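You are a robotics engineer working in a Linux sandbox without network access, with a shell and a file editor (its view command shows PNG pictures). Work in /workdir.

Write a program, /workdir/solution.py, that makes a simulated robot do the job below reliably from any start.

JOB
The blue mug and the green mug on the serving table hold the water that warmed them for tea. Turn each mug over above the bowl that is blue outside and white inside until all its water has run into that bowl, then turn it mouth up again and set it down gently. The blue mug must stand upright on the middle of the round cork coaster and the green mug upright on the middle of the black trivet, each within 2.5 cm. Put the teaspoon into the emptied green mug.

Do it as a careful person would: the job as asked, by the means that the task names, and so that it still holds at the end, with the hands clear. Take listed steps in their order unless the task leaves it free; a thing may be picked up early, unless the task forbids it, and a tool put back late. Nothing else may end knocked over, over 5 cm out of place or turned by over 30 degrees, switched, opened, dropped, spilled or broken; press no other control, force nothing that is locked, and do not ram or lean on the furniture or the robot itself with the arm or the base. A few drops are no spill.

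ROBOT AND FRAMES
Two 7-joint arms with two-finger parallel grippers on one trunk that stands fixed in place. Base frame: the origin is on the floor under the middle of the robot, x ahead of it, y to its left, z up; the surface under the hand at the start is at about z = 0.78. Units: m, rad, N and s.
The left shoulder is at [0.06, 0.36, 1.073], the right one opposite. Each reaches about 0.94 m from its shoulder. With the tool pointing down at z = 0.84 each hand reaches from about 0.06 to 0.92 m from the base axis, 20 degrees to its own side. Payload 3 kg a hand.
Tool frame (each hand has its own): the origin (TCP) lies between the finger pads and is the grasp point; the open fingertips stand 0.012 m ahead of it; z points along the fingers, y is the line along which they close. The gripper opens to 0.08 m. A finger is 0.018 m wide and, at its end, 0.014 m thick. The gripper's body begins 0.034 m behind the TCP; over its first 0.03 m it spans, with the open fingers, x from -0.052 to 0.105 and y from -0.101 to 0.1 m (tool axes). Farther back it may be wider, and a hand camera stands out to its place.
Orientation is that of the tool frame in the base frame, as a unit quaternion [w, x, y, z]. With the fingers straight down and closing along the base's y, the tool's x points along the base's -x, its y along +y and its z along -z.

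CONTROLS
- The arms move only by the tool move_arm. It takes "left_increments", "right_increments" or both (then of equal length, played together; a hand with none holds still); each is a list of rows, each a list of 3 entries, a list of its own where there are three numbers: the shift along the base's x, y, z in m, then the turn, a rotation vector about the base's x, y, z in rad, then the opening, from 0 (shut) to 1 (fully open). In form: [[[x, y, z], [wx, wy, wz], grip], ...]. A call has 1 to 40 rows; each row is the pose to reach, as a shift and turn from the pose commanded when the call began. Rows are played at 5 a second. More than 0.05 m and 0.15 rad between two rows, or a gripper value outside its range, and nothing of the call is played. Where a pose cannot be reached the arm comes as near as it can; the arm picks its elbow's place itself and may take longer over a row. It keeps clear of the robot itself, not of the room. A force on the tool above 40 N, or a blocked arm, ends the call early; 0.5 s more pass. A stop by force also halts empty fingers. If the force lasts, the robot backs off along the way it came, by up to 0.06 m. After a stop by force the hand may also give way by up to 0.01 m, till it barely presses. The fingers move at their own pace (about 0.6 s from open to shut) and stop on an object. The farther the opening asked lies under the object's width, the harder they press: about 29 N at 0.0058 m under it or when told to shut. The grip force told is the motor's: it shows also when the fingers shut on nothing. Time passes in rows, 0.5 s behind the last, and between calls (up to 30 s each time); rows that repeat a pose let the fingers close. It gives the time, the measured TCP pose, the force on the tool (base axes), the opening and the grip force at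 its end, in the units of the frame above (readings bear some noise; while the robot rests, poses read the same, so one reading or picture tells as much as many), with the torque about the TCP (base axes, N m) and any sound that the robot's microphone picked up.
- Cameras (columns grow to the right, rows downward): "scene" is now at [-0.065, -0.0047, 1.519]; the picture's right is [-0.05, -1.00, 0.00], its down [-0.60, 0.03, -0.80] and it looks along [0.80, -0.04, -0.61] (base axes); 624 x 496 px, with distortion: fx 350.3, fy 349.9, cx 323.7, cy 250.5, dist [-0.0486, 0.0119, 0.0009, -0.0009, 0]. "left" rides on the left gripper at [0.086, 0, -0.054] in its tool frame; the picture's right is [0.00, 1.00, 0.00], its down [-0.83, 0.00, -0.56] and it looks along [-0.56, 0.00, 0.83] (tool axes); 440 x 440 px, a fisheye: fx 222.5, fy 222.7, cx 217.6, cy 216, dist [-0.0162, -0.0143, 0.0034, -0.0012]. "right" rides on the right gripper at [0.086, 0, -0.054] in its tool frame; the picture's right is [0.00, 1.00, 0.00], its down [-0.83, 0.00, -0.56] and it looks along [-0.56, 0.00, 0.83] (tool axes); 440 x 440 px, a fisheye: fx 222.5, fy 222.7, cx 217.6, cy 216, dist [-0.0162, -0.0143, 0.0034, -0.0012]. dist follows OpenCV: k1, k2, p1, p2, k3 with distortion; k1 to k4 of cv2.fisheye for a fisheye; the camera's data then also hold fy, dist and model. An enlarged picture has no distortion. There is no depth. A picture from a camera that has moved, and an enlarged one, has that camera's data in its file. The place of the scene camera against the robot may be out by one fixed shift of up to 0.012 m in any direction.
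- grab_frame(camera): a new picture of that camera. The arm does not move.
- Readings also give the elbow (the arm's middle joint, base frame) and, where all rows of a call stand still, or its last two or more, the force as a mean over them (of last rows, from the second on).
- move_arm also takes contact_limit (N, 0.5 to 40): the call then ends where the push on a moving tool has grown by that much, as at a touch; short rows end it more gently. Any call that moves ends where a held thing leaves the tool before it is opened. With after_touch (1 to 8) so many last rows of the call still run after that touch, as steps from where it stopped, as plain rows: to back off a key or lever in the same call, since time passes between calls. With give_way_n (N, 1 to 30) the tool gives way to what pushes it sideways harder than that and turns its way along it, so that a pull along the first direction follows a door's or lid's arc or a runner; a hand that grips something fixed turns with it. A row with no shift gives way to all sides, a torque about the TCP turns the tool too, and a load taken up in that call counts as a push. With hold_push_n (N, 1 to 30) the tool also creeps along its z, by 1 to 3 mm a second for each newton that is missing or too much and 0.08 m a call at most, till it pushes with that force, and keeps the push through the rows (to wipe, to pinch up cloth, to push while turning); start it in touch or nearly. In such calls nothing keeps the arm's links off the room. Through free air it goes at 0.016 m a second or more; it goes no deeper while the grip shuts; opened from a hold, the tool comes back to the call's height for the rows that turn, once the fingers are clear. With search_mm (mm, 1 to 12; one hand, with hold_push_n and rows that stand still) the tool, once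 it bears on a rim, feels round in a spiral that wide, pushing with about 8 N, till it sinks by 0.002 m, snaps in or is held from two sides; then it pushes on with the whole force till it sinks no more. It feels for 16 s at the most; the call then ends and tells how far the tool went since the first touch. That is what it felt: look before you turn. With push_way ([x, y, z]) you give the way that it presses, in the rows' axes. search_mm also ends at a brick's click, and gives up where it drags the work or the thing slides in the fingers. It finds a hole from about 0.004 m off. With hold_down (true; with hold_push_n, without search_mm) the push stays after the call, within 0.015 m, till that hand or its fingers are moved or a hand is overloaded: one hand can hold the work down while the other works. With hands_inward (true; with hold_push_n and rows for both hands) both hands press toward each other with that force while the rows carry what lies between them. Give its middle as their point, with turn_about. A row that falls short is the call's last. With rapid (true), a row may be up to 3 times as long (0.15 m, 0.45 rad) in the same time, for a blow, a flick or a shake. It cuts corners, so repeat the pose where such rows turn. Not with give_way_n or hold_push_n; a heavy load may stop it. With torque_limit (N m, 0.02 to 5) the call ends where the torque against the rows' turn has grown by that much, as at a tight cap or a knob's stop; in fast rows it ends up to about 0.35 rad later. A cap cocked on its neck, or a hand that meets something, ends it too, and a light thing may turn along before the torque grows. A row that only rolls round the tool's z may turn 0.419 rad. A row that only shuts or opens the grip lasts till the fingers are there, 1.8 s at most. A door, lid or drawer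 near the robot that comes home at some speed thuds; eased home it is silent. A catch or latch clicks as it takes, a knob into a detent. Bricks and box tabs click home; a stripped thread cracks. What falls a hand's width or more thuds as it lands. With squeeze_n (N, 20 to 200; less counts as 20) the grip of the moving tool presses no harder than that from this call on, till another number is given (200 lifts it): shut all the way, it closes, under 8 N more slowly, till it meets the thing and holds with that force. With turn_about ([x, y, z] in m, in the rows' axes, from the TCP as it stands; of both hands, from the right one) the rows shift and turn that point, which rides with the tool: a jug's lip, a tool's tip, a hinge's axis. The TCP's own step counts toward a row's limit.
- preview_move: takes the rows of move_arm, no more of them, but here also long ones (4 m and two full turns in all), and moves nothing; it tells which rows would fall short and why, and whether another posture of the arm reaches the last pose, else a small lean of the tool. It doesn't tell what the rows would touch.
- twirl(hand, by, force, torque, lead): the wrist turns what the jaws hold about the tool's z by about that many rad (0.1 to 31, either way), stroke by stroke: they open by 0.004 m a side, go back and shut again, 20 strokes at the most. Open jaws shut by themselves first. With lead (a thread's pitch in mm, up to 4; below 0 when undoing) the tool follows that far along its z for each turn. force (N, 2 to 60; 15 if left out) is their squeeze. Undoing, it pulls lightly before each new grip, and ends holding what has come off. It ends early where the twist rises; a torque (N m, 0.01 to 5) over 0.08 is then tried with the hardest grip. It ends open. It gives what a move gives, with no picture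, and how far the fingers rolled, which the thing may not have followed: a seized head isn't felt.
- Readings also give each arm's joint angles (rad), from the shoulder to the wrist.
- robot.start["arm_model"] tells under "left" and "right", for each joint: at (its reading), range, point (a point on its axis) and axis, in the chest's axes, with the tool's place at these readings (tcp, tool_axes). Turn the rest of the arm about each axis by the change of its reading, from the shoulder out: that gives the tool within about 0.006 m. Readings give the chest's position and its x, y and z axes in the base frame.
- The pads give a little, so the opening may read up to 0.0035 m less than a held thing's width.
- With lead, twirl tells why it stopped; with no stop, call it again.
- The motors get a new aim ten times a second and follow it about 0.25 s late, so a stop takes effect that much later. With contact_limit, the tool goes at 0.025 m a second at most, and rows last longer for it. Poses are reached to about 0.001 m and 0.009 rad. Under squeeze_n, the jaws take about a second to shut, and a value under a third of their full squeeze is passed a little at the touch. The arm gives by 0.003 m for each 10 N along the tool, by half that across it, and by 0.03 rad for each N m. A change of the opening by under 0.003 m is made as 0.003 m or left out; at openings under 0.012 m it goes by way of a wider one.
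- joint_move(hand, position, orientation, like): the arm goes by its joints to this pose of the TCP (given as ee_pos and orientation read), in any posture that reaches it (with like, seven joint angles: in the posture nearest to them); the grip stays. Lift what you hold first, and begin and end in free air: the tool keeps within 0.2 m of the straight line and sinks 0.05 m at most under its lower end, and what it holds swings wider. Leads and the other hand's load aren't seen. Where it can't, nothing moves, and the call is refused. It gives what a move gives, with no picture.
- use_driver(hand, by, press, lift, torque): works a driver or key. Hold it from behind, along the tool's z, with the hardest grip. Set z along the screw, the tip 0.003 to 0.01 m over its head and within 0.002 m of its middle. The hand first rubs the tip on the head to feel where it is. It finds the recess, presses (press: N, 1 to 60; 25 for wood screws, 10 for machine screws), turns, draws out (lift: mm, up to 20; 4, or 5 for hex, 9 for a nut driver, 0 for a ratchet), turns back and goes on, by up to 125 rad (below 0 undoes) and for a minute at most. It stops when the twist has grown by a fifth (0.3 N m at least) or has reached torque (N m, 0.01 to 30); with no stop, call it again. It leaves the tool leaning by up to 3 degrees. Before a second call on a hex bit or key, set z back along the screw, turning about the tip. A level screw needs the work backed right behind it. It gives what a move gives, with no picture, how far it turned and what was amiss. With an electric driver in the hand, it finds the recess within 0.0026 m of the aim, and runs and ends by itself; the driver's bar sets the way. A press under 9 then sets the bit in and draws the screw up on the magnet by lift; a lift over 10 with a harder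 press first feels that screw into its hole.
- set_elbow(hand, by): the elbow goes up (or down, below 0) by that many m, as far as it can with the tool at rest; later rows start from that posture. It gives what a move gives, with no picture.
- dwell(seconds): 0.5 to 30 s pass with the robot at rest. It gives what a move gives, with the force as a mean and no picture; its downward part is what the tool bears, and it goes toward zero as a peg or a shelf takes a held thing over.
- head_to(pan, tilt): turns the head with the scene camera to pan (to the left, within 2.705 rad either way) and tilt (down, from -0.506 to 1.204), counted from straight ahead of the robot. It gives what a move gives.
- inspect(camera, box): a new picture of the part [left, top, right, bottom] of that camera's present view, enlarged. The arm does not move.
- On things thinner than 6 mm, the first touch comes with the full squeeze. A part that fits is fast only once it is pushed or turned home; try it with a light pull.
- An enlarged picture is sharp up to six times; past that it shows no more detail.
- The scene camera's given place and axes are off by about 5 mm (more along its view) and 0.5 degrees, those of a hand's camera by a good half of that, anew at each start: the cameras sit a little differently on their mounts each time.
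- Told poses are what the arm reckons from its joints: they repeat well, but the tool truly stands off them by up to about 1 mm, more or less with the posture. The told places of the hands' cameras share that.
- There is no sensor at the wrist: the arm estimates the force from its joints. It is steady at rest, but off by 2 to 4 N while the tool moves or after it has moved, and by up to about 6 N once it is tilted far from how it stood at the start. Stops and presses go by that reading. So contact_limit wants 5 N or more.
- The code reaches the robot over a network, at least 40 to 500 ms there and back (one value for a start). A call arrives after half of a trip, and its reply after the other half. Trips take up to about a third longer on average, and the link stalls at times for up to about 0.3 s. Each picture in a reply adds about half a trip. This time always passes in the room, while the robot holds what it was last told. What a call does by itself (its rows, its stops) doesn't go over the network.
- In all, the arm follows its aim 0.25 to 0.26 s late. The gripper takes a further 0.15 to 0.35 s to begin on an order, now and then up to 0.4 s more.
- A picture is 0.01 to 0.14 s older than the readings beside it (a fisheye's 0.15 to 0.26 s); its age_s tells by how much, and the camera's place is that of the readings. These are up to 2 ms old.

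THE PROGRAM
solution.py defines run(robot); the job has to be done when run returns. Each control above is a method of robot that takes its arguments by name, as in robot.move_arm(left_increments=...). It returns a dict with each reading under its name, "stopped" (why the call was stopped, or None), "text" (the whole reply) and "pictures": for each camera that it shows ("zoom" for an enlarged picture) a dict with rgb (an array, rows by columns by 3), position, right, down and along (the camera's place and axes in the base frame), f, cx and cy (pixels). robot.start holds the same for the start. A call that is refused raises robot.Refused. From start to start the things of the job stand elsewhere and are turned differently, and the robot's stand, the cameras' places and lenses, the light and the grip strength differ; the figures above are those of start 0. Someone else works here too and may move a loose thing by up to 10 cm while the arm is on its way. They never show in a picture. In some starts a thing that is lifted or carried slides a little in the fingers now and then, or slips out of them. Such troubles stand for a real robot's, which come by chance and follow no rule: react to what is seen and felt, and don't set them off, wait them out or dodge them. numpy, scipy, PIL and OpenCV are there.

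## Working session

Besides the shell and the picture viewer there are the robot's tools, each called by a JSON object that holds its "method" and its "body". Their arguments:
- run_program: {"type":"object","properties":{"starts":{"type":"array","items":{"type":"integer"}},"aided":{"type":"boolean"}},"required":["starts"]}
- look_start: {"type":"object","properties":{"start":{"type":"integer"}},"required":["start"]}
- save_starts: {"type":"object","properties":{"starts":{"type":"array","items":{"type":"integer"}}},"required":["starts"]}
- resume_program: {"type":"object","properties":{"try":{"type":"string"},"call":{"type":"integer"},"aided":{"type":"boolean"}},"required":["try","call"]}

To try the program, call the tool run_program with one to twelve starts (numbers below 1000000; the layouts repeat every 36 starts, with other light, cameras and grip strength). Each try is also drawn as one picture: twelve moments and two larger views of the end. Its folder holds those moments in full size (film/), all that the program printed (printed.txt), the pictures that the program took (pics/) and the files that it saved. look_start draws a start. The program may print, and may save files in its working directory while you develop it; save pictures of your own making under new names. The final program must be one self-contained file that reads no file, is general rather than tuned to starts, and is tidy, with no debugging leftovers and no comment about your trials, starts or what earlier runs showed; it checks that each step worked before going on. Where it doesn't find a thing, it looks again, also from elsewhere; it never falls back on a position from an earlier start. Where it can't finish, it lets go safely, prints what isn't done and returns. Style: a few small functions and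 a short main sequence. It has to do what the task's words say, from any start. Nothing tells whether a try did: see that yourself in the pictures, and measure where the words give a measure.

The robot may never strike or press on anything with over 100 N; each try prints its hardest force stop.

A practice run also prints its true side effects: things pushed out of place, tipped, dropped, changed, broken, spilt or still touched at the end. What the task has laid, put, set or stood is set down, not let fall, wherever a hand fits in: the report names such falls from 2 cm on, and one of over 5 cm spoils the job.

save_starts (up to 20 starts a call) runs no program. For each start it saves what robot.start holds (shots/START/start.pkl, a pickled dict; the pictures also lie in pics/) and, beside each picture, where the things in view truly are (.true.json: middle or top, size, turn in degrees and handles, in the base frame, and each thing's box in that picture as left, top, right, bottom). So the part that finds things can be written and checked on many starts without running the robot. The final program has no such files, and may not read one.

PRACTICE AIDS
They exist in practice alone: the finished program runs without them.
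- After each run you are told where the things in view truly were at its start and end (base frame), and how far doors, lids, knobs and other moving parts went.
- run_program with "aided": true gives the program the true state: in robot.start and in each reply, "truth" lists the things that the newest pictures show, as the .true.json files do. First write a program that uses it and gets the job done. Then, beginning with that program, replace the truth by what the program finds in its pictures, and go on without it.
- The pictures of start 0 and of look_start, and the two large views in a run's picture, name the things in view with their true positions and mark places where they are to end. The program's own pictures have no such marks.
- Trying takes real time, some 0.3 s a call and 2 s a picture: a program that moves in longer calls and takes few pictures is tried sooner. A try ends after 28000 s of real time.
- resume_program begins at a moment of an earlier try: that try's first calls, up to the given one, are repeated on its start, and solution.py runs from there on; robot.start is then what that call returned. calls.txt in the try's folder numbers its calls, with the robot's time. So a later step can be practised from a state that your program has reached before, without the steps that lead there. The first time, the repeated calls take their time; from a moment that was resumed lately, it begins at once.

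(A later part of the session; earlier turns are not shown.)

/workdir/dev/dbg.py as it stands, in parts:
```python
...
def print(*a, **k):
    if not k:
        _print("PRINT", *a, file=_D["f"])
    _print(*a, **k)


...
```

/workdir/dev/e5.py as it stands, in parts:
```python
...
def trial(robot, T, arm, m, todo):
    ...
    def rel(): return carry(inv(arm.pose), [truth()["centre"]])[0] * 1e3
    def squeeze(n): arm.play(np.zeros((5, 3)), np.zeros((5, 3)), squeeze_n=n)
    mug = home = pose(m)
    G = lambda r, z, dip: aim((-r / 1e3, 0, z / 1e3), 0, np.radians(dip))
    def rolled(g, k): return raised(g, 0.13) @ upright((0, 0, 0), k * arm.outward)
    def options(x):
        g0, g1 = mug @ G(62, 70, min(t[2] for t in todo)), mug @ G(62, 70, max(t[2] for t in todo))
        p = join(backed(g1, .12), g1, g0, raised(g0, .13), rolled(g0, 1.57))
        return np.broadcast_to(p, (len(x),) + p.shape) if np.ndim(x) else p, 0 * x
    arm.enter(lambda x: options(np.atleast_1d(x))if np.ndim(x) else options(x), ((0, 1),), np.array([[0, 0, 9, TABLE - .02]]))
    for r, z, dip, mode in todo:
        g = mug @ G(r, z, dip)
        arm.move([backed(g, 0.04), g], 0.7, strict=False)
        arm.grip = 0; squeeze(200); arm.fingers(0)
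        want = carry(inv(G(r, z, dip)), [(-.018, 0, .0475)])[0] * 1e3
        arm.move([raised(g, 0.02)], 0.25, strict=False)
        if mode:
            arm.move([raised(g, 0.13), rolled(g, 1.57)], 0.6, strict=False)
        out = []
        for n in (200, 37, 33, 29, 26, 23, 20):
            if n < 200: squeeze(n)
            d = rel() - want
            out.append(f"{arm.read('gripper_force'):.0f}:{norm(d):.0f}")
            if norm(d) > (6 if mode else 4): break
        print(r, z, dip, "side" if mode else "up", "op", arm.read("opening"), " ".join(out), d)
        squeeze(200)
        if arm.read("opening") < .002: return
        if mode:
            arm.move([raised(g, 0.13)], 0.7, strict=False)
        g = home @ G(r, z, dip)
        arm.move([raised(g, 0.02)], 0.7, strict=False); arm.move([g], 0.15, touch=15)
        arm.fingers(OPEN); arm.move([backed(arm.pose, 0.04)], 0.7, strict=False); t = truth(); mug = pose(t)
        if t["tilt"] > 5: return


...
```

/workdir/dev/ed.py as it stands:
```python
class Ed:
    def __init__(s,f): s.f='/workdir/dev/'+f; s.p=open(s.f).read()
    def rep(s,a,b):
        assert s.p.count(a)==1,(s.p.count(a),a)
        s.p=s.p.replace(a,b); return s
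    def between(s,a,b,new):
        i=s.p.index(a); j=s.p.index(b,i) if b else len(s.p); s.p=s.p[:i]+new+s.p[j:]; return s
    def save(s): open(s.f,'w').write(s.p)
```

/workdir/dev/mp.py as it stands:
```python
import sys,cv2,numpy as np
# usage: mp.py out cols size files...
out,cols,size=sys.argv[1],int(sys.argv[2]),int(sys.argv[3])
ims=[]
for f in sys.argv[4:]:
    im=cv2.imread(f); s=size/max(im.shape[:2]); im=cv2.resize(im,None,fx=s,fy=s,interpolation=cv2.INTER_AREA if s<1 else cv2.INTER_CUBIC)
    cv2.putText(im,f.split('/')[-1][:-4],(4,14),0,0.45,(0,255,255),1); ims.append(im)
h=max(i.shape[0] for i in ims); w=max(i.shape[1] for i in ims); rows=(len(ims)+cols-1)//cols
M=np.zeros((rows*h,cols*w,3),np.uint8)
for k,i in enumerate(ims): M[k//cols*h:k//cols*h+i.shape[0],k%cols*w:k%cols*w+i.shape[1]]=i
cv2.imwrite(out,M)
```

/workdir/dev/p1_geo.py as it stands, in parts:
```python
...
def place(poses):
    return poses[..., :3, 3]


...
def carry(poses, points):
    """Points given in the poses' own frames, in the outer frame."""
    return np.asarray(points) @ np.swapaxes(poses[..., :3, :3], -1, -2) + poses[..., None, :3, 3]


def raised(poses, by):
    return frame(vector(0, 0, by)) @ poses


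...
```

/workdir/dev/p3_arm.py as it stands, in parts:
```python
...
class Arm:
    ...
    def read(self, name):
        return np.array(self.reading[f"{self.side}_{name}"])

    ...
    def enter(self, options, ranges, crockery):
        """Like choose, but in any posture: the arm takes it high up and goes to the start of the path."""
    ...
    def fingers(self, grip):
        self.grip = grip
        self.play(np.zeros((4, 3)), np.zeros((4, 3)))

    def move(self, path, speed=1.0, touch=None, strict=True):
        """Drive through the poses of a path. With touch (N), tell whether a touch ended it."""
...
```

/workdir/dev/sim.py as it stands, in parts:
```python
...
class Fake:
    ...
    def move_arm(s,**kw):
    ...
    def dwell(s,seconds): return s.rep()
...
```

{"method": "run_program", "body": {"starts": [1,2], "aided": true}}

```text
start 1: the program ran to its end; ended at 396 s after 318 calls; force stops 0; side effects: none; picture: runs/013_start1/film.png
truly, at the start (base frame, m): mug middle [0.739, 0.273, 0.827], turned 180.0 degrees; slop bowl middle [0.856, 0.029, 0.814], turned 68.0 degrees; coaster top [0.664, 0.141, 0.786], turned -94.0 degrees; mug middle [0.599, -0.187, 0.827], turned 180.0 degrees; trivet top [0.659, -0.545, 0.798], turned -101.0 degrees; teaspoon middle [0.656, -0.102, 0.787], turned -170.0 degrees; coaster middle [0.664, 0.141, 0.783], turned -94.0 degrees
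truly, at the end (base frame, m): mug middle [0.738, 0.273, 0.827], turned 180.0 degrees; slop bowl middle [0.856, 0.029, 0.814], turned 68.0 degrees; coaster top [0.664, 0.141, 0.786], turned -94.0 degrees; mug middle [0.598, -0.186, 0.827], turned 180.0 degrees; trivet top [0.659, -0.545, 0.798], turned -101.0 degrees; teaspoon middle [0.656, -0.102, 0.787], turned -170.0 degrees; trivet middle [0.659, -0.545, 0.789], turned -101.0 degrees; sponge middle [0.875, -0.7, 0.796]
truly, parts that move: left serving table drawer slides from 0 (shut) to 340 (open) mm: 0 at the start, 0 to 0 on the way, 0 at the end; kettle switch turns from 0 (shut) to 14 (open) degrees: 0 at the start, 0 to 0 on the way, 0 at the end; kettle lid turns from 0 (shut) to 82 (open) degrees: -0 at the start, -0 to -0 on the way, -0 at the end; middle serving table drawer slides from 0 (shut) to 340 (open) mm: 0 at the start, 0 to 0 on the way, 0 at the end
52 81 35 up op 0.0201 40:12 [-11.3   0.2  -3.8]
58 79 35 up op 0.0175 40:12 [-11.5   0.1  -3.5]
63 77 35 up op 0.0139 40:1 40:1 40:1 24:13 [-12.4   0.2  -3.7]
67 73 35 up op 0.0129 40:1 40:1 40:1 19:8 [-8.5  0.5  0.5]
70 68 35 up op 0.0139 40:1 40:1 40:1 24:3 25:3 24:3 20:8 [-8.2  0.6  1.6]
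71 62 35 up op 0.0139 40:1 40:1 40:1 24:1 24:2 24:5 [-4.2  0.5  1.6]
72 57 35 up op 0.0139 40:1 40:1 40:1 24:1 24:1 24:1 21:1 [-0.7  0.6 -0. ]
71 50 35 up op 0.0139 40:1 40:1 40:1 24:1 24:1 24:1 20:8 [-6.5  0.5  4.9]
51 77 35 up op 0.0215 40:11 [-10.2   0.   -3.3]
56 75 35 up op 0.0205 40:12 [-11.1   0.2  -4.9]
61 73.5 35 up op 0.0139 40:1 40:1 40:1 24:1 24:1 24:1 20:1 [-0.1 -0.1 -0.7]
64 70 35 up op 0.0139 40:1 40:1 40:1 24:3 24:3 24:3 20:4 [-4.2  0.6  0.4]
66 67 35 up op 0.0139 40:1 40:1 40:1 23:1 24:1 24:2 20:5 [-4.4  0.5  0.7]
67 61 35 up op 0.0139 40:0 40:1 40:1 24:0 24:0 24:0 20:11 [-10.8  -0.    2.6]
68 56 35 up op 0.0139 40:1 40:1 41:1 24:0 24:1 24:1 20:12 [-11.8   0.3   2.6]
67 50 35 up op 0.0139 40:1 40:1 40:1 24:3 24:3 24:3 20:7 [-4.8  0.1  4.5]

start 2: the program ran to its end; ended at 324 s after 201 calls; force stops 0; side effects: mug tipped; mug tipped; spilled 60 ml or g; mug is still touched; something was spilt; picture: runs/013_start2/film.png
truly, at the start (base frame, m): mug middle [0.788, 0.176, 0.827], turned 180.0 degrees; slop bowl middle [0.901, -0.116, 0.814], turned -92.0 degrees; coaster top [0.66, 0.198, 0.786], turned 176.0 degrees; mug middle [0.665, -0.276, 0.827], turned 180.0 degrees; trivet top [0.676, -0.521, 0.798], turned -176.0 degrees; teaspoon middle [0.649, -0.152, 0.787], turned -100.0 degrees; coaster middle [0.66, 0.198, 0.783], turned 176.0 degrees
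truly, at the end (base frame, m): mug middle [0.705, 0.116, 0.811], turned 136.0 degrees; slop bowl middle [0.901, -0.116, 0.814], turned -92.0 degrees; coaster top [0.658, 0.2, 0.786], turned 176.0 degrees; mug middle [0.595, -0.576, 1.04], turned -164.0 degrees; trivet top [0.676, -0.521, 0.798], turned -176.0 degrees; teaspoon middle [0.649, -0.152, 0.787], turned -100.0 degrees; trivet middle [0.676, -0.521, 0.789], turned -176.0 degrees; sponge middle [0.925, -0.7, 0.796]
truly, parts that move: left serving table drawer slides from 0 (shut) to 340 (open) mm: 0 at the start, 0 to 0 on the way, 0 at the end; kettle switch turns from 0 (shut) to 14 (open) degrees: 0 at the start, 0 to 0 on the way, 0 at the end; kettle lid turns from 0 (shut) to 82 (open) degrees: -0 at the start, -0 to -0 on the way, -0 at the end; middle serving table drawer slides from 0 (shut) to 340 (open) mm: 0 at the start, 0 to 0 on the way, 0 at the end
71 50 35 side op 0.0139 40:0 40:0 40:0 24:1 24:1 24:1 19:0 [0.2 0.1 0.1]
72 57 35 side op 0.0 31:153 [-140.4   60.9    6.8]
67 50 35 side op 0.0139 40:1 40:1 40:1 24:1 24:1 24:1 20:1 [0.7 0.3 0.3]
68 56 35 side op 0.0139 40:1 40:1 40:1 24:1 24:1 24:1 20:1 [-0.5  0.3 -0.1]
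67 61 35 side op 0.0139 40:1 40:1 40:1 24:1 24:1 24:1 20:1 [ 0.3 -0.3 -0.8]
66 67 35 side op 0.014 40:1 40:1 40:1 24:1 25:1 24:1 21:3 [ 0.1 -2.8  0.8]
64 70 35 side op 0.0138 39:1 41:1 40:1 25:1 24:1 24:1 20:1 [-0.1  0.9  0.1]
61 73.5 35 side op 0.014 40:3 40:3 40:3 24:4 24:4 24:4 20:4 [-3.7 -0.3  0.3]
56 75 35 side op 0.0 31:36 [-29.5  -0.1 -21.2]
```

```bash
cd /workdir; sed -n 28,52p runs/013_start2/calls.txt | cut -c1-200; ls runs/013_start2/pics | grep png | head -30 | tr '\n' ' '; ls runs/013_start2/film
```

```text
28 54.1 s move_arm
29 54.2 s grab_frame
30 55.9 s move_arm
31 58.1 s move_arm
32 59.5 s move_arm
33 61.1 s move_arm
34 62.7 s move_arm
35 62.8 s grab_frame
36 64.4 s move_arm
37 66.2 s move_arm
38 68.2 s move_arm
39 70.5 s joint_move
40 75.3 s joint_move
41 77.5 s move_arm
42 79.9 s move_arm
43 81.9 s move_arm
44 83.2 s move_arm
45 84.8 s move_arm
46 91.4 s move_arm
47 91.5 s grab_frame
48 93.2 s move_arm
49 93.2 s grab_frame
50 94.9 s move_arm
51 95.0 s grab_frame
52 96.6 s move_arm
000_left.png 000_right.png 000_scene.png 014_left.png 016_left.png 018_left.png 021_left.png 023_left.png 025_left.png 028_left.png 037_left.png 044_left.png 061_right.png 063_right.png 065_right.png 068_right.png 070_right.png 072_right.png 075_right.png 084_right.png 092_right.png 094_right.png 096_right.png 098_right.png 101_right.png 103_right.png 105_right.png 114_right.png 121_right.png 123_right.png 00_0s.png
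01_20s.png
02_47s.png
03_64s.png
04_83s.png
05_102s.png
06_129s.png
07_154s.png
08_188s.png
09_222s.png
10_282s.png
11_324s.png
```

View /workdir/runs/013_start2/film.png

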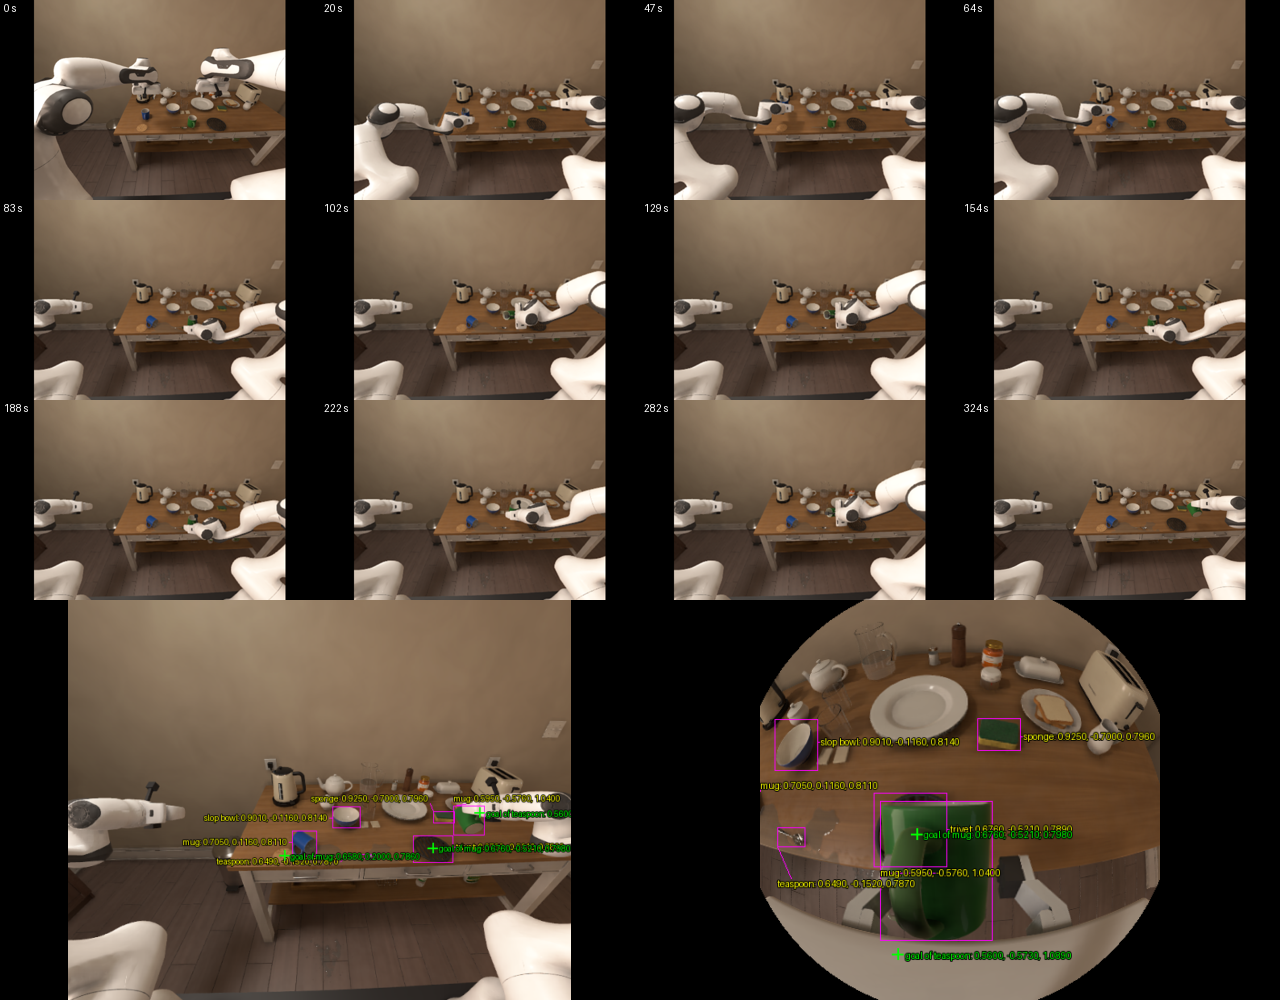

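```bash
cd /workdir/dev; python3 - <<'E'
from ed import Ed
e=Ed('e5.py')
e.between("        arm.grip = 0; squeeze(200)","        if arm.read(\"opening\") < .002",'''        arm.grip = 0; squeeze(mode); arm.fingers(0)
        want = carry(inv(G(r, z, dip)), [(-.018, 0, .0475)])[0] * 1e3
        out = [f"op {arm.read('opening')} F {arm.read('gripper_force')}"]
        for path, speed in (([raised(g, 0.02)], .25), ([raised(g, 0.13)], .5), ([rolled(g, 1.57)], .6), ([raised(g, 0.13)], 1)):
            arm.move(path, speed, strict=False)
            d = rel() - want
            out.append(f"{norm(d):.0f}" if norm(d) < 3 else str(d))
            if arm.reading["stopped"]: out.append(arm.reading["stopped"][:60] + str(place(arm.pose) * 1e3)); break
        print(r, z, dip, *out)
''')
e.rep('''        if mode:
            arm.move([raised(g, 0.13)], 0.7, strict=False)
''','')
e.between("A = [",None,'''PLAN = {739: ([(69, 57, 35, 27), (72, 57, 35, 27), (69, 57, 26, 27), (69, 57, 48, 27), (65, 57, 35, 27), (65, 53, 26, 27), (75, 57, 35, 27)],
              [(69, 54, 35, 27), (72, 54, 35, 27), (72, 57, 26, 27), (72, 57, 48, 27), (66, 57, 48, 27), (69, 60, 60, 27), (63, 57, 35, 27)]),
        788: ([(69, 57, 35, 200), (69, 57, 35, 200), (72, 57, 35, 200), (72, 57, 35, 27), (74, 54, 35, 27)],
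              [(72, 57, 35, 200), (72, 57, 35, 27), (69, 52, 26, 27), (69, 52, 48, 27), (69, 47, 35, 27), (74, 60, 35, 27)])}
''')
e.save()
E
cat p1_geo.py p2_vision.py p3_arm.py p4_job.py e5.py > ../solution.py; python3 -m py_compile ../solution.py
```

```text
(no output)
```

{"method": "run_program", "body": {"starts": [1,2], "aided": true}}

```text
start 1: the program ran to its end; ended at 221 s after 120 calls; force stops 0; side effects: spilled 29 ml or g; something was spilt; picture: runs/014_start1/film.png
truly, at the start (base frame, m): mug middle [0.739, 0.273, 0.827], turned 180.0 degrees; slop bowl middle [0.856, 0.029, 0.814], turned 68.0 degrees; coaster top [0.664, 0.141, 0.786], turned -94.0 degrees; mug middle [0.599, -0.187, 0.827], turned 180.0 degrees; trivet top [0.659, -0.545, 0.798], turned -101.0 degrees; teaspoon middle [0.656, -0.102, 0.787], turned -170.0 degrees; coaster middle [0.664, 0.141, 0.783], turned -94.0 degrees
truly, at the end (base frame, m): mug middle [0.739, 0.273, 0.827], turned 180.0 degrees; slop bowl middle [0.856, 0.029, 0.814], turned 68.0 degrees; coaster top [0.664, 0.141, 0.786], turned -94.0 degrees; mug middle [0.599, -0.188, 0.827], turned 180.0 degrees; trivet top [0.659, -0.545, 0.798], turned -101.0 degrees; teaspoon middle [0.656, -0.102, 0.787], turned -170.0 degrees; trivet middle [0.659, -0.545, 0.789], turned -101.0 degrees; sponge middle [0.875, -0.7, 0.796]
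truly, parts that move: middle serving table drawer slides from 0 (shut) to 340 (open) mm: 0 at the start, 0 to 0 on the way, 0 at the end; left serving table drawer slides from 0 (shut) to 340 (open) mm: 0 at the start, 0 to 0 on the way, 0 at the end
ENDED the arm has no room for that
69 54 35 op 0.0139 F 24.8 1 0 1 3
72 54 35 op 0.0139 F 24.6 0 1 1 1
72 57 26 op 0.0139 F 23.9 1 1 1 1
72 57 48 op 0.0139 F 24.0 1 1 0 [-3.3  0.2  1.6]
66 57 48 op 0.0139 F 24.3 1 1 1 1
69 60 60 op 0.0139 F 23.8 1 1 1 [-3.9 -0.6  3.7]
63 57 35 op 0.0139 F 24.3 [-10.6   0.5   4.1] [-14.4   0.    4.8] [-14.1  -0.5   4.7] [-17.3  -0.4   4.6]

start 2: the program ran to its end; ended at 150 s after 84 calls; force stops 0; side effects: mug tipped; spilled 48 ml or g; mug was dropped, not set down; something was spilt; mug was let fall 12 cm into its place; picture: runs/014_start2/film.png
truly, at the start (base frame, m): mug middle [0.788, 0.176, 0.827], turned 180.0 degrees; slop bowl middle [0.901, -0.116, 0.814], turned -92.0 degrees; coaster top [0.66, 0.198, 0.786], turned 176.0 degrees; mug middle [0.665, -0.276, 0.827], turned 180.0 degrees; trivet top [0.676, -0.521, 0.798], turned -176.0 degrees; teaspoon middle [0.649, -0.152, 0.787], turned -100.0 degrees; coaster middle [0.66, 0.198, 0.783], turned 176.0 degrees
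truly, at the end (base frame, m): mug middle [0.739, 0.058, 0.811], turned -163.0 degrees; slop bowl middle [0.901, -0.116, 0.814], turned -92.0 degrees; coaster top [0.66, 0.198, 0.786], turned 176.0 degrees; mug middle [0.665, -0.276, 0.827], turned 180.0 degrees; trivet top [0.676, -0.521, 0.798], turned -176.0 degrees; teaspoon middle [0.649, -0.152, 0.787], turned -100.0 degrees; trivet middle [0.676, -0.521, 0.789], turned -176.0 degrees; sponge middle [0.925, -0.7, 0.796]
truly, parts that move: left serving table drawer slides from 0 (shut) to 340 (open) mm: 0 at the start, 0 to 0 on the way, 0 at the end; kettle switch turns from 0 (shut) to 14 (open) degrees: 0 at the start, 0 to 0 on the way, 0 at the end; kettle lid turns from 0 (shut) to 82 (open) degrees: -0 at the start, -0 to -0 on the way, -0 at the end
69 57 35 op 0.0139 F 39.9 1 1 1 1
69 57 35 op 0.0139 F 40.1 1 1 1 2
72 57 35 op 0.0139 F 40.2 1 1 1 0
72 57 35 op 0.0139 F 24.4 1 2 2 [-2.8  1.5  0.9]
74 54 35 op 0.0139 F 23.8 1 [-141.4  115.1   49.4] stopped in row 10 (left hand): the held thing left the tool;[729.6 175.8 964.1]
ENDED the arm has no room for that
```

```bash
cd /workdir/dev; python3 - <<'E'
from ed import Ed
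e=Ed('e5.py')
e.between("PLAN = {",None,'''PLAN = {739: ([(72, 57, 35, 27), (73, 54, 35, 27), (74, 54, 35, 27), (74, 54, 35, 200), (75, 57, 35, 27), (76, 57, 35, 27), (78, 57, 35, 27)],
              [(73, 57, 35, 27), (74, 54, 35, 27), (74, 60, 35, 27), (74, 51, 35, 27), (76, 54, 35, 200), (76, 54, 35, 27), (78, 54, 35, 27)]),
        788: ([(69, 57, 35, 200), (69, 57, 35, 200), (72, 57, 35, 200), (72, 57, 35, 27)] + [(69, 57, 35, 200)] * 8,
              [(69, 57, 35, 200)] * 6)}
''')
e.rep("    arm.enter(lambda","    if todo: arm.enter(lambda")
e.save()
E
cat p1_geo.py p2_vision.py p3_arm.py p4_job.py e5.py > ../solution.py; python3 -m py_compile ../solution.py
```

```text
(no output)
```

{"method": "run_program", "body": {"starts": [1,2], "aided": true}}

```text
start 1: the program ran to its end; ended at 120 s after 63 calls; force stops 0; side effects: mug tipped; mug broken; spilled 116 ml or g; mug was dropped, not set down; mug was dropped, not set down; something was spilt; picture: runs/015_start1/film.png
truly, at the start (base frame, m): mug middle [0.739, 0.273, 0.827], turned 180.0 degrees; slop bowl middle [0.856, 0.029, 0.814], turned 68.0 degrees; coaster top [0.664, 0.141, 0.786], turned -94.0 degrees; mug middle [0.599, -0.187, 0.827], turned 180.0 degrees; trivet top [0.659, -0.545, 0.798], turned -101.0 degrees; teaspoon middle [0.656, -0.102, 0.787], turned -170.0 degrees; coaster middle [0.664, 0.141, 0.783], turned -94.0 degrees
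truly, at the end (base frame, m): mug middle [0.727, 0.157, 0.812], turned -134.0 degrees; slop bowl middle [0.856, 0.029, 0.814], turned 68.0 degrees; coaster top [0.663, 0.138, 0.786], turned -94.0 degrees; mug middle [-13.086, -7.603, -59.953], turned -173.0 degrees; trivet top [0.659, -0.545, 0.798], turned -101.0 degrees; teaspoon middle [0.656, -0.102, 0.787], turned -170.0 degrees; trivet middle [0.659, -0.545, 0.789], turned -101.0 degrees; sponge middle [0.875, -0.7, 0.796]
truly, parts that move: left serving table drawer slides from 0 (shut) to 340 (open) mm: 0 at the start, 0 to 0 on the way, 0 at the end; kettle switch turns from 0 (shut) to 14 (open) degrees: 0 at the start, 0 to 0 on the way, 0 at the end; kettle lid turns from 0 (shut) to 82 (open) degrees: -0 at the start, -0 to -0 on the way, -0 at the end; middle serving table drawer slides from 0 (shut) to 340 (open) mm: 0 at the start, 0 to 0 on the way, 0 at the end
72 57 35 op 0.0139 F 25.9 1 1 1 1
73 54 35 op 0.0139 F 24.1 0 [-125.1  115.5   72.7] stopped in row 10 (left hand): the held thing left the tool;[683.6 272.2 962.7]
73 57 35 op 0.0139 F 25.5 1 0 1 1
74 54 35 op 0.0139 F 24.4 1 [ -19.9 -343.8  170. ] stopped in row 7 (right hand): the held thing left the tool;[ 543.8 -187.2  932. ]

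start 2: the program ran to its end; ended at 419 s after 243 calls; force stops 0; side effects: spilled 4 ml or g; mug was dropped, not set down; something was spilt; mug was let fall 5 cm into its place; picture: runs/015_start2/film.png
truly, at the start (base frame, m): mug middle [0.788, 0.176, 0.827], turned 180.0 degrees; slop bowl middle [0.901, -0.116, 0.814], turned -92.0 degrees; coaster top [0.66, 0.198, 0.786], turned 176.0 degrees; mug middle [0.665, -0.276, 0.827], turned 180.0 degrees; trivet top [0.676, -0.521, 0.798], turned -176.0 degrees; teaspoon middle [0.649, -0.152, 0.787], turned -100.0 degrees; coaster middle [0.66, 0.198, 0.783], turned 176.0 degrees
truly, at the end (base frame, m): mug middle [0.789, 0.176, 0.827], turned -180.0 degrees; slop bowl middle [0.901, -0.116, 0.814], turned -92.0 degrees; coaster top [0.66, 0.198, 0.786], turned 176.0 degrees; mug middle [0.619, -0.277, 0.827], turned 180.0 degrees; trivet top [0.676, -0.521, 0.798], turned -176.0 degrees; teaspoon middle [0.649, -0.152, 0.787], turned -100.0 degrees; trivet middle [0.676, -0.521, 0.789], turned -176.0 degrees; sponge middle [0.925, -0.7, 0.796]
truly, parts that move: left serving table drawer slides from 0 (shut) to 340 (open) mm: 0 at the start, 0 to 0 on the way, 0 at the end; kettle switch turns from 0 (shut) to 14 (open) degrees: 0 at the start, 0 to 0 on the way, 0 at the end; kettle lid turns from 0 (shut) to 82 (open) degrees: -0 at the start, -0 to -0 on the way, -0 at the end; middle serving table drawer slides from 0 (shut) to 340 (open) mm: 0 at the start, 0 to 0 on the way, 0 at the end
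69 57 35 op 0.0139 F 40.3 1 3 2 3
69 57 35 op 0.0139 F 40.1 2 1 1 1
72 57 35 op 0.0138 F 40.1 1 0 1 1
72 57 35 op 0.0139 F 24.6 1 1 1 2
69 57 35 op 0.0139 F 39.8 0 1 1 1
69 57 35 op 0.0139 F 39.9 1 1 1 0
69 57 35 op 0.0139 F 39.9 1 1 1 1
69 57 35 op 0.0139 F 39.6 1 0 [-3.4  0.5  1.1] [-4.2  0.7  0.4]
69 57 35 op 0.0139 F 40.2 1 1 1 1
69 57 35 op 0.0139 F 39.6 1 0 1 0
69 57 35 op 0.0139 F 40.5 1 2 2 [-2.8  0.5  1.3]
69 57 35 op 0.0139 F 40.3 0 1 1 1
69 57 35 op 0.0139 F 40.4 [-17.8  -1.3   6.6] [-17.3  -0.3   6.2] [-16.9   0.5   6.8] [-16.8  -0.7   6.4]
69 57 35 op 0.0139 F 39.6 1 3 [-3.1  0.6  1. ] [-3.  -0.4  1. ]
69 57 35 op 0.0139 F 39.9 1 [-104.2    1.    21.8] stopped in row 7 (right hand): the held thing left the tool;[ 610.3 -276.1  934.4]
```

```bash
cd /workdir; tail -16 runs/015_start2/calls.txt; ls runs/015_start2/pics | grep png | tail -12 | tr '\n' ' '; python3 dev/mp.py /tmp/a.png 4 330 $(ls runs/015_start2/pics/*right.png | tail -12)
```

```text
228 396.1 s grab_frame
229 398.4 s move_arm
230 400.4 s move_arm
231 402.5 s move_arm
232 403.9 s move_arm
233 404.0 s grab_frame
234 405.6 s move_arm
235 407.6 s move_arm
236 409.0 s move_arm
237 410.6 s move_arm
238 410.7 s grab_frame
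239 412.5 s move_arm
240 412.6 s grab_frame
241 414.4 s move_arm
242 416.4 s move_arm
243 418.5 s joint_move
242_right.png 244_right.png 247_right.png 249_right.png 254_right.png 259_right.png 262_right.png 264_right.png 266_right.png 271_right.png 277_right.png 279_right.png 
```

View /tmp/a.png

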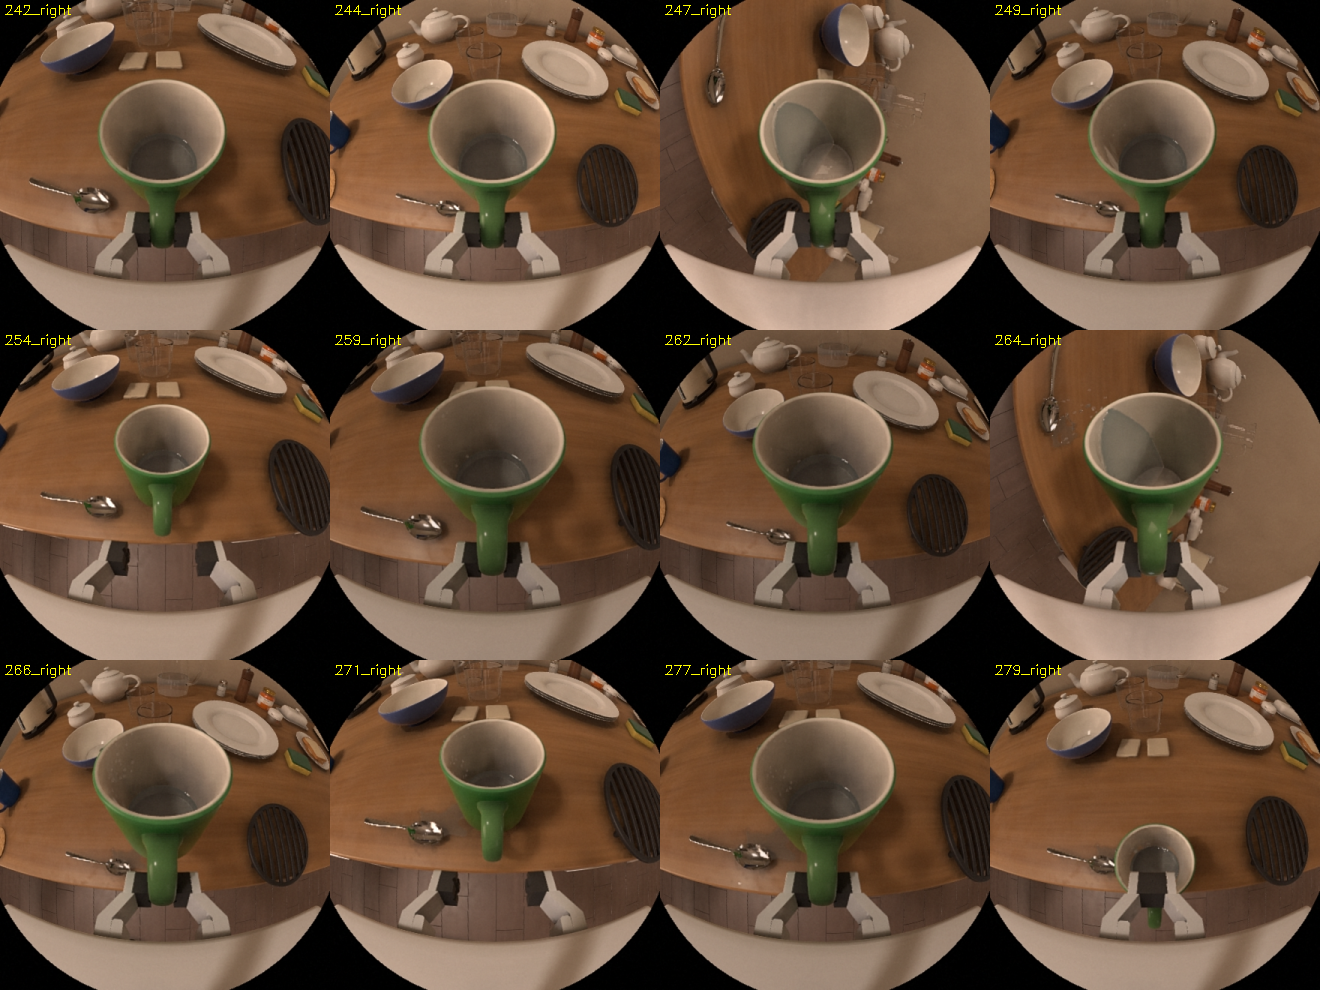

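```bash
cd /workdir; cat > solution.py <<'E'
import numpy as np
def run(robot):
    def show(tag, r):
        t = robot.grab_frame(camera="right")["truth"]
        m = min([x for x in t if x["name"] == "mug"], key=lambda x: x["centre"][1])
        print(tag, round(r["clock"], 1), np.round((np.array(m["centre"]) - r["right_ee_pos"]) * 1e3), m["tilt"], "z", r["right_ee_pos"][2], r["right_opening"], r["right_gripper_force"], r["right_torque"], r["stopped"])
        return r["right_opening"] > .002
    show("dwell", robot.dwell(seconds=5))
    for k in range(10):
        if not show("up", robot.move_arm(right_increments=[[[0, 0, .003 * i], [0, 0, 0], 0] for i in (1, 2, 3, 4)])): return
    for k in range(4):
        s = -1 if k % 2 == 0 else 1
        if not show("fast", robot.move_arm(right_increments=[[[0, 0, s * .015 * i], [0, 0, 0], 0] for i in range(1, 8)])): return
E
```

```text
(no output)
```

{"method": "resume_program", "body": {"try": "015_start2", "call": 237, "aided": true}}

```text
start 2: the program ran to its end; ended at 421 s after 8 calls; force stops 0; side effects: spilled 4 ml or g; something was spilt; mug was let fall 4 cm into its place; picture: runs/016_start2/film.png
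truly, at the start (base frame, m): mug middle [0.788, 0.176, 0.827], turned 180.0 degrees; slop bowl middle [0.901, -0.116, 0.814], turned -92.0 degrees; coaster top [0.66, 0.198, 0.786], turned 176.0 degrees; mug middle [0.665, -0.276, 0.827], turned 180.0 degrees; trivet top [0.676, -0.521, 0.798], turned -176.0 degrees; teaspoon middle [0.649, -0.152, 0.787], turned -100.0 degrees; coaster middle [0.66, 0.198, 0.783], turned 176.0 degrees
truly, at the end (base frame, m): mug middle [0.789, 0.176, 0.827], turned -180.0 degrees; slop bowl middle [0.901, -0.116, 0.814], turned -92.0 degrees; coaster top [0.66, 0.198, 0.786], turned 176.0 degrees; mug middle [0.635, -0.276, 0.827], turned -180.0 degrees; trivet top [0.676, -0.521, 0.798], turned -176.0 degrees; teaspoon middle [0.649, -0.152, 0.787], turned -100.0 degrees; trivet middle [0.676, -0.521, 0.789], turned -176.0 degrees; tea bag middle [0.884, -0.284, 0.784]; tea bag middle [0.883, -0.222, 0.784]; middle serving table drawer middle [0.814, -0.45, 0.662], slid to 0.0 (shut 0.0, open 0.34); tumbler middle [0.96, -0.255, 0.826], turned -90.0 degrees
truly, parts that move: left serving table drawer slides from 0 (shut) to 340 (open) mm: 0 at the start, 0 to 0 on the way, 0 at the end; kettle switch turns from 0 (shut) to 14 (open) degrees: 0 at the start, 0 to 0 on the way, 0 at the end; kettle lid turns from 0 (shut) to 82 (open) degrees: -0 at the start, -0 to -0 on the way, -0 at the end; middle serving table drawer slides from 0 (shut) to 340 (open) mm: 0 at the start, 0 to 0 on the way, 0 at the end
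dwell 416.2 [ 51.  -0. -11.] 1 z 0.8562 0.0138 40.2 [0.09, 0.37, 0.12] None
up 417.7 [ 50.  -0. -11.] 1 z 0.8691 0.0138 40.4 [0.02, 0.43, -0.13] None
up 419.2 [ 50.   0. -11.] 1 z 0.8809 0.0138 40.4 [0.18, 0.21, 0.23] None
up 421.2 [ 24.   0. -66.] 0 z 0.8928 0.0 31.2 [-0.12, 0.14, 0.05] stopped in row 4 (right hand): the held thing left the tool; the commanded pose is now the measured one
```

```bash
cd /workdir; cat > solution.py <<'E'
import numpy as np
def run(robot):
    def show(tag, r):
        t = robot.grab_frame(camera="right")["truth"]
        m = min([x for x in t if x["name"] == "mug"], key=lambda x: x["centre"][1])
        print(tag, round(r["clock"], 1), np.round((np.array(m["centre"]) - r["right_ee_pos"]) * 1e3), m["tilt"], "z", r["right_ee_pos"][2], r["right_opening"], r["right_gripper_force"], r["right_wrist_force"], r["stopped"])
        return r["right_opening"] > .002
    for s in (1, -1, 1, -1):
        if not show("side", robot.move_arm(right_increments=[[[0, s * .01 * i, 0], [0, 0, 0], 0] for i in range(1, 6)])): return
    for k in range(22):
        r = robot.move_arm(right_increments=[[[0, 0, .004 if k < 12 else .01], [0, 0, 0], 0]])
        if not show("up", r): print(r["text"][:300]); return
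E
```

```text
(no output)
```

{"method": "resume_program", "body": {"try": "015_start2", "call": 237, "aided": true}}

```text
start 2: the program ran to its end; ended at 438 s after 52 calls; force stops 0; side effects: spilled 4 ml or g; mug is still touched; something was spilt; picture: runs/017_start2/film.png
truly, at the start (base frame, m): mug middle [0.788, 0.176, 0.827], turned 180.0 degrees; slop bowl middle [0.901, -0.116, 0.814], turned -92.0 degrees; coaster top [0.66, 0.198, 0.786], turned 176.0 degrees; mug middle [0.665, -0.276, 0.827], turned 180.0 degrees; trivet top [0.676, -0.521, 0.798], turned -176.0 degrees; teaspoon middle [0.649, -0.152, 0.787], turned -100.0 degrees; coaster middle [0.66, 0.198, 0.783], turned 176.0 degrees
truly, at the end (base frame, m): mug middle [0.789, 0.176, 0.827], turned -180.0 degrees; slop bowl middle [0.901, -0.116, 0.814], turned -92.0 degrees; coaster top [0.66, 0.198, 0.786], turned 176.0 degrees; mug middle [0.652, -0.275, 0.971], turned 180.0 degrees; trivet top [0.676, -0.521, 0.798], turned -176.0 degrees; teaspoon middle [0.654, -0.158, 0.787], turned -133.0 degrees; trivet middle [0.676, -0.521, 0.789], turned -176.0 degrees; tea bag middle [0.884, -0.284, 0.784]; tea bag middle [0.883, -0.222, 0.784]; tumbler middle [0.96, -0.255, 0.826], turned -90.0 degrees; middle serving table drawer middle [0.814, -0.45, 0.662], slid to 0.0 (shut 0.0, open 0.34)
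truly, parts that move: middle serving table drawer slides from 0 (shut) to 340 (open) mm: 0 at the start, 0 to 0 on the way, 0 at the end; left serving table drawer slides from 0 (shut) to 340 (open) mm: 0 at the start, 0 to 0 on the way, 0 at the end
side 412.3 [ 45.   1. -29.] 0 z 0.8566 0.014 40.2 [1.0, -2.0, 2.1] None
side 414.1 [ 46.   1. -29.] 0 z 0.8571 0.014 40.4 [-0.3, 0.5, 1.7] None
side 415.8 [ 45.   0. -29.] 0 z 0.8569 0.014 39.8 [-0.3, -2.0, 1.7] None
side 417.5 [ 45.   1. -29.] 0 z 0.857 0.014 40.2 [0.1, 1.7, 2.5] None
up 418.4 [ 44.   1. -31.] 2 z 0.8606 0.014 39.9 [0.3, 0.3, -1.0] None
up 419.4 [ 43.   1. -32.] 5 z 0.8639 0.014 39.8 [-0.1, -0.6, -2.2] None
up 420.3 [ 42.   0. -34.] 7 z 0.8675 0.014 40.2 [0.2, -0.9, -3.0] None
up 421.3 [ 41.   0. -34.] 7 z 0.8729 0.014 39.7 [0.9, 0.0, -2.6] None
up 422.4 [ 42.  -0. -33.] 7 z 0.8764 0.014 39.5 [-0.3, 0.6, -1.6] None
up 423.3 [ 41.   0. -33.] 7 z 0.8802 0.014 40.1 [-0.7, -1.5, -2.8] None
up 424.3 [ 42.   0. -33.] 7 z 0.8848 0.014 39.8 [-0.3, -1.6, -2.0] None
up 425.2 [ 42.   1. -33.] 7 z 0.8883 0.014 39.7 [-0.6, 0.1, -2.1] None
up 426.1 [ 42.   0. -33.] 7 z 0.8923 0.014 39.9 [0.2, -0.7, -1.1] None
up 427.0 [ 41.   1. -33.] 7 z 0.8968 0.014 40.0 [-1.9, -1.8, -1.6] None
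up 428.0 [ 41.   1. -33.] 7 z 0.9008 0.014 40.0 [-0.6, -2.0, -3.3] None
up 428.9 [ 42.   1. -33.] 7 z 0.9048 0.014 39.8 [-0.9, -1.7, -2.6] None
up 430.0 [ 41.   1. -33.] 7 z 0.9145 0.014 39.8 [-0.6, -0.9, -1.0] None
up 430.9 [ 41.   1. -33.] 7 z 0.9247 0.014 40.0 [-1.7, -1.5, -1.2] None
up 431.8 [ 41.   1. -33.] 7 z 0.934 0.014 39.9 [-0.5, -1.1, -3.4] None
up 432.7 [ 41.   1. -33.] 7 z 0.9443 0.014 39.5 [0.2, -0.1, -2.2] None
up 433.7 [ 41.   1. -33.] 7 z 0.954 0.014 40.2 [-1.1, -0.7, -2.8] None
up 434.6 [ 41.   0. -33.] 7 z 0.9648 0.014 39.4 [-1.5, -1.3, -2.6] None
up 435.5 [ 41.   0. -33.] 7 z 0.9741 0.014 39.4 [-1.9, -1.8, -3.1] None
up 436.4 [ 41.   0. -33.] 7 z 0.9841 0.014 40.1 [-0.1, -1.5, -4.0] None
up 437.4 [ 41.   1. -34.] 7 z 0.9945 0.014 39.5 [-1.4, -1.2, -2.0] None
up 438.3 [ 41.   1. -33.] 7 z 1.0045 0.014 40.0 [-1.4, -0.4, -2.4] None
```

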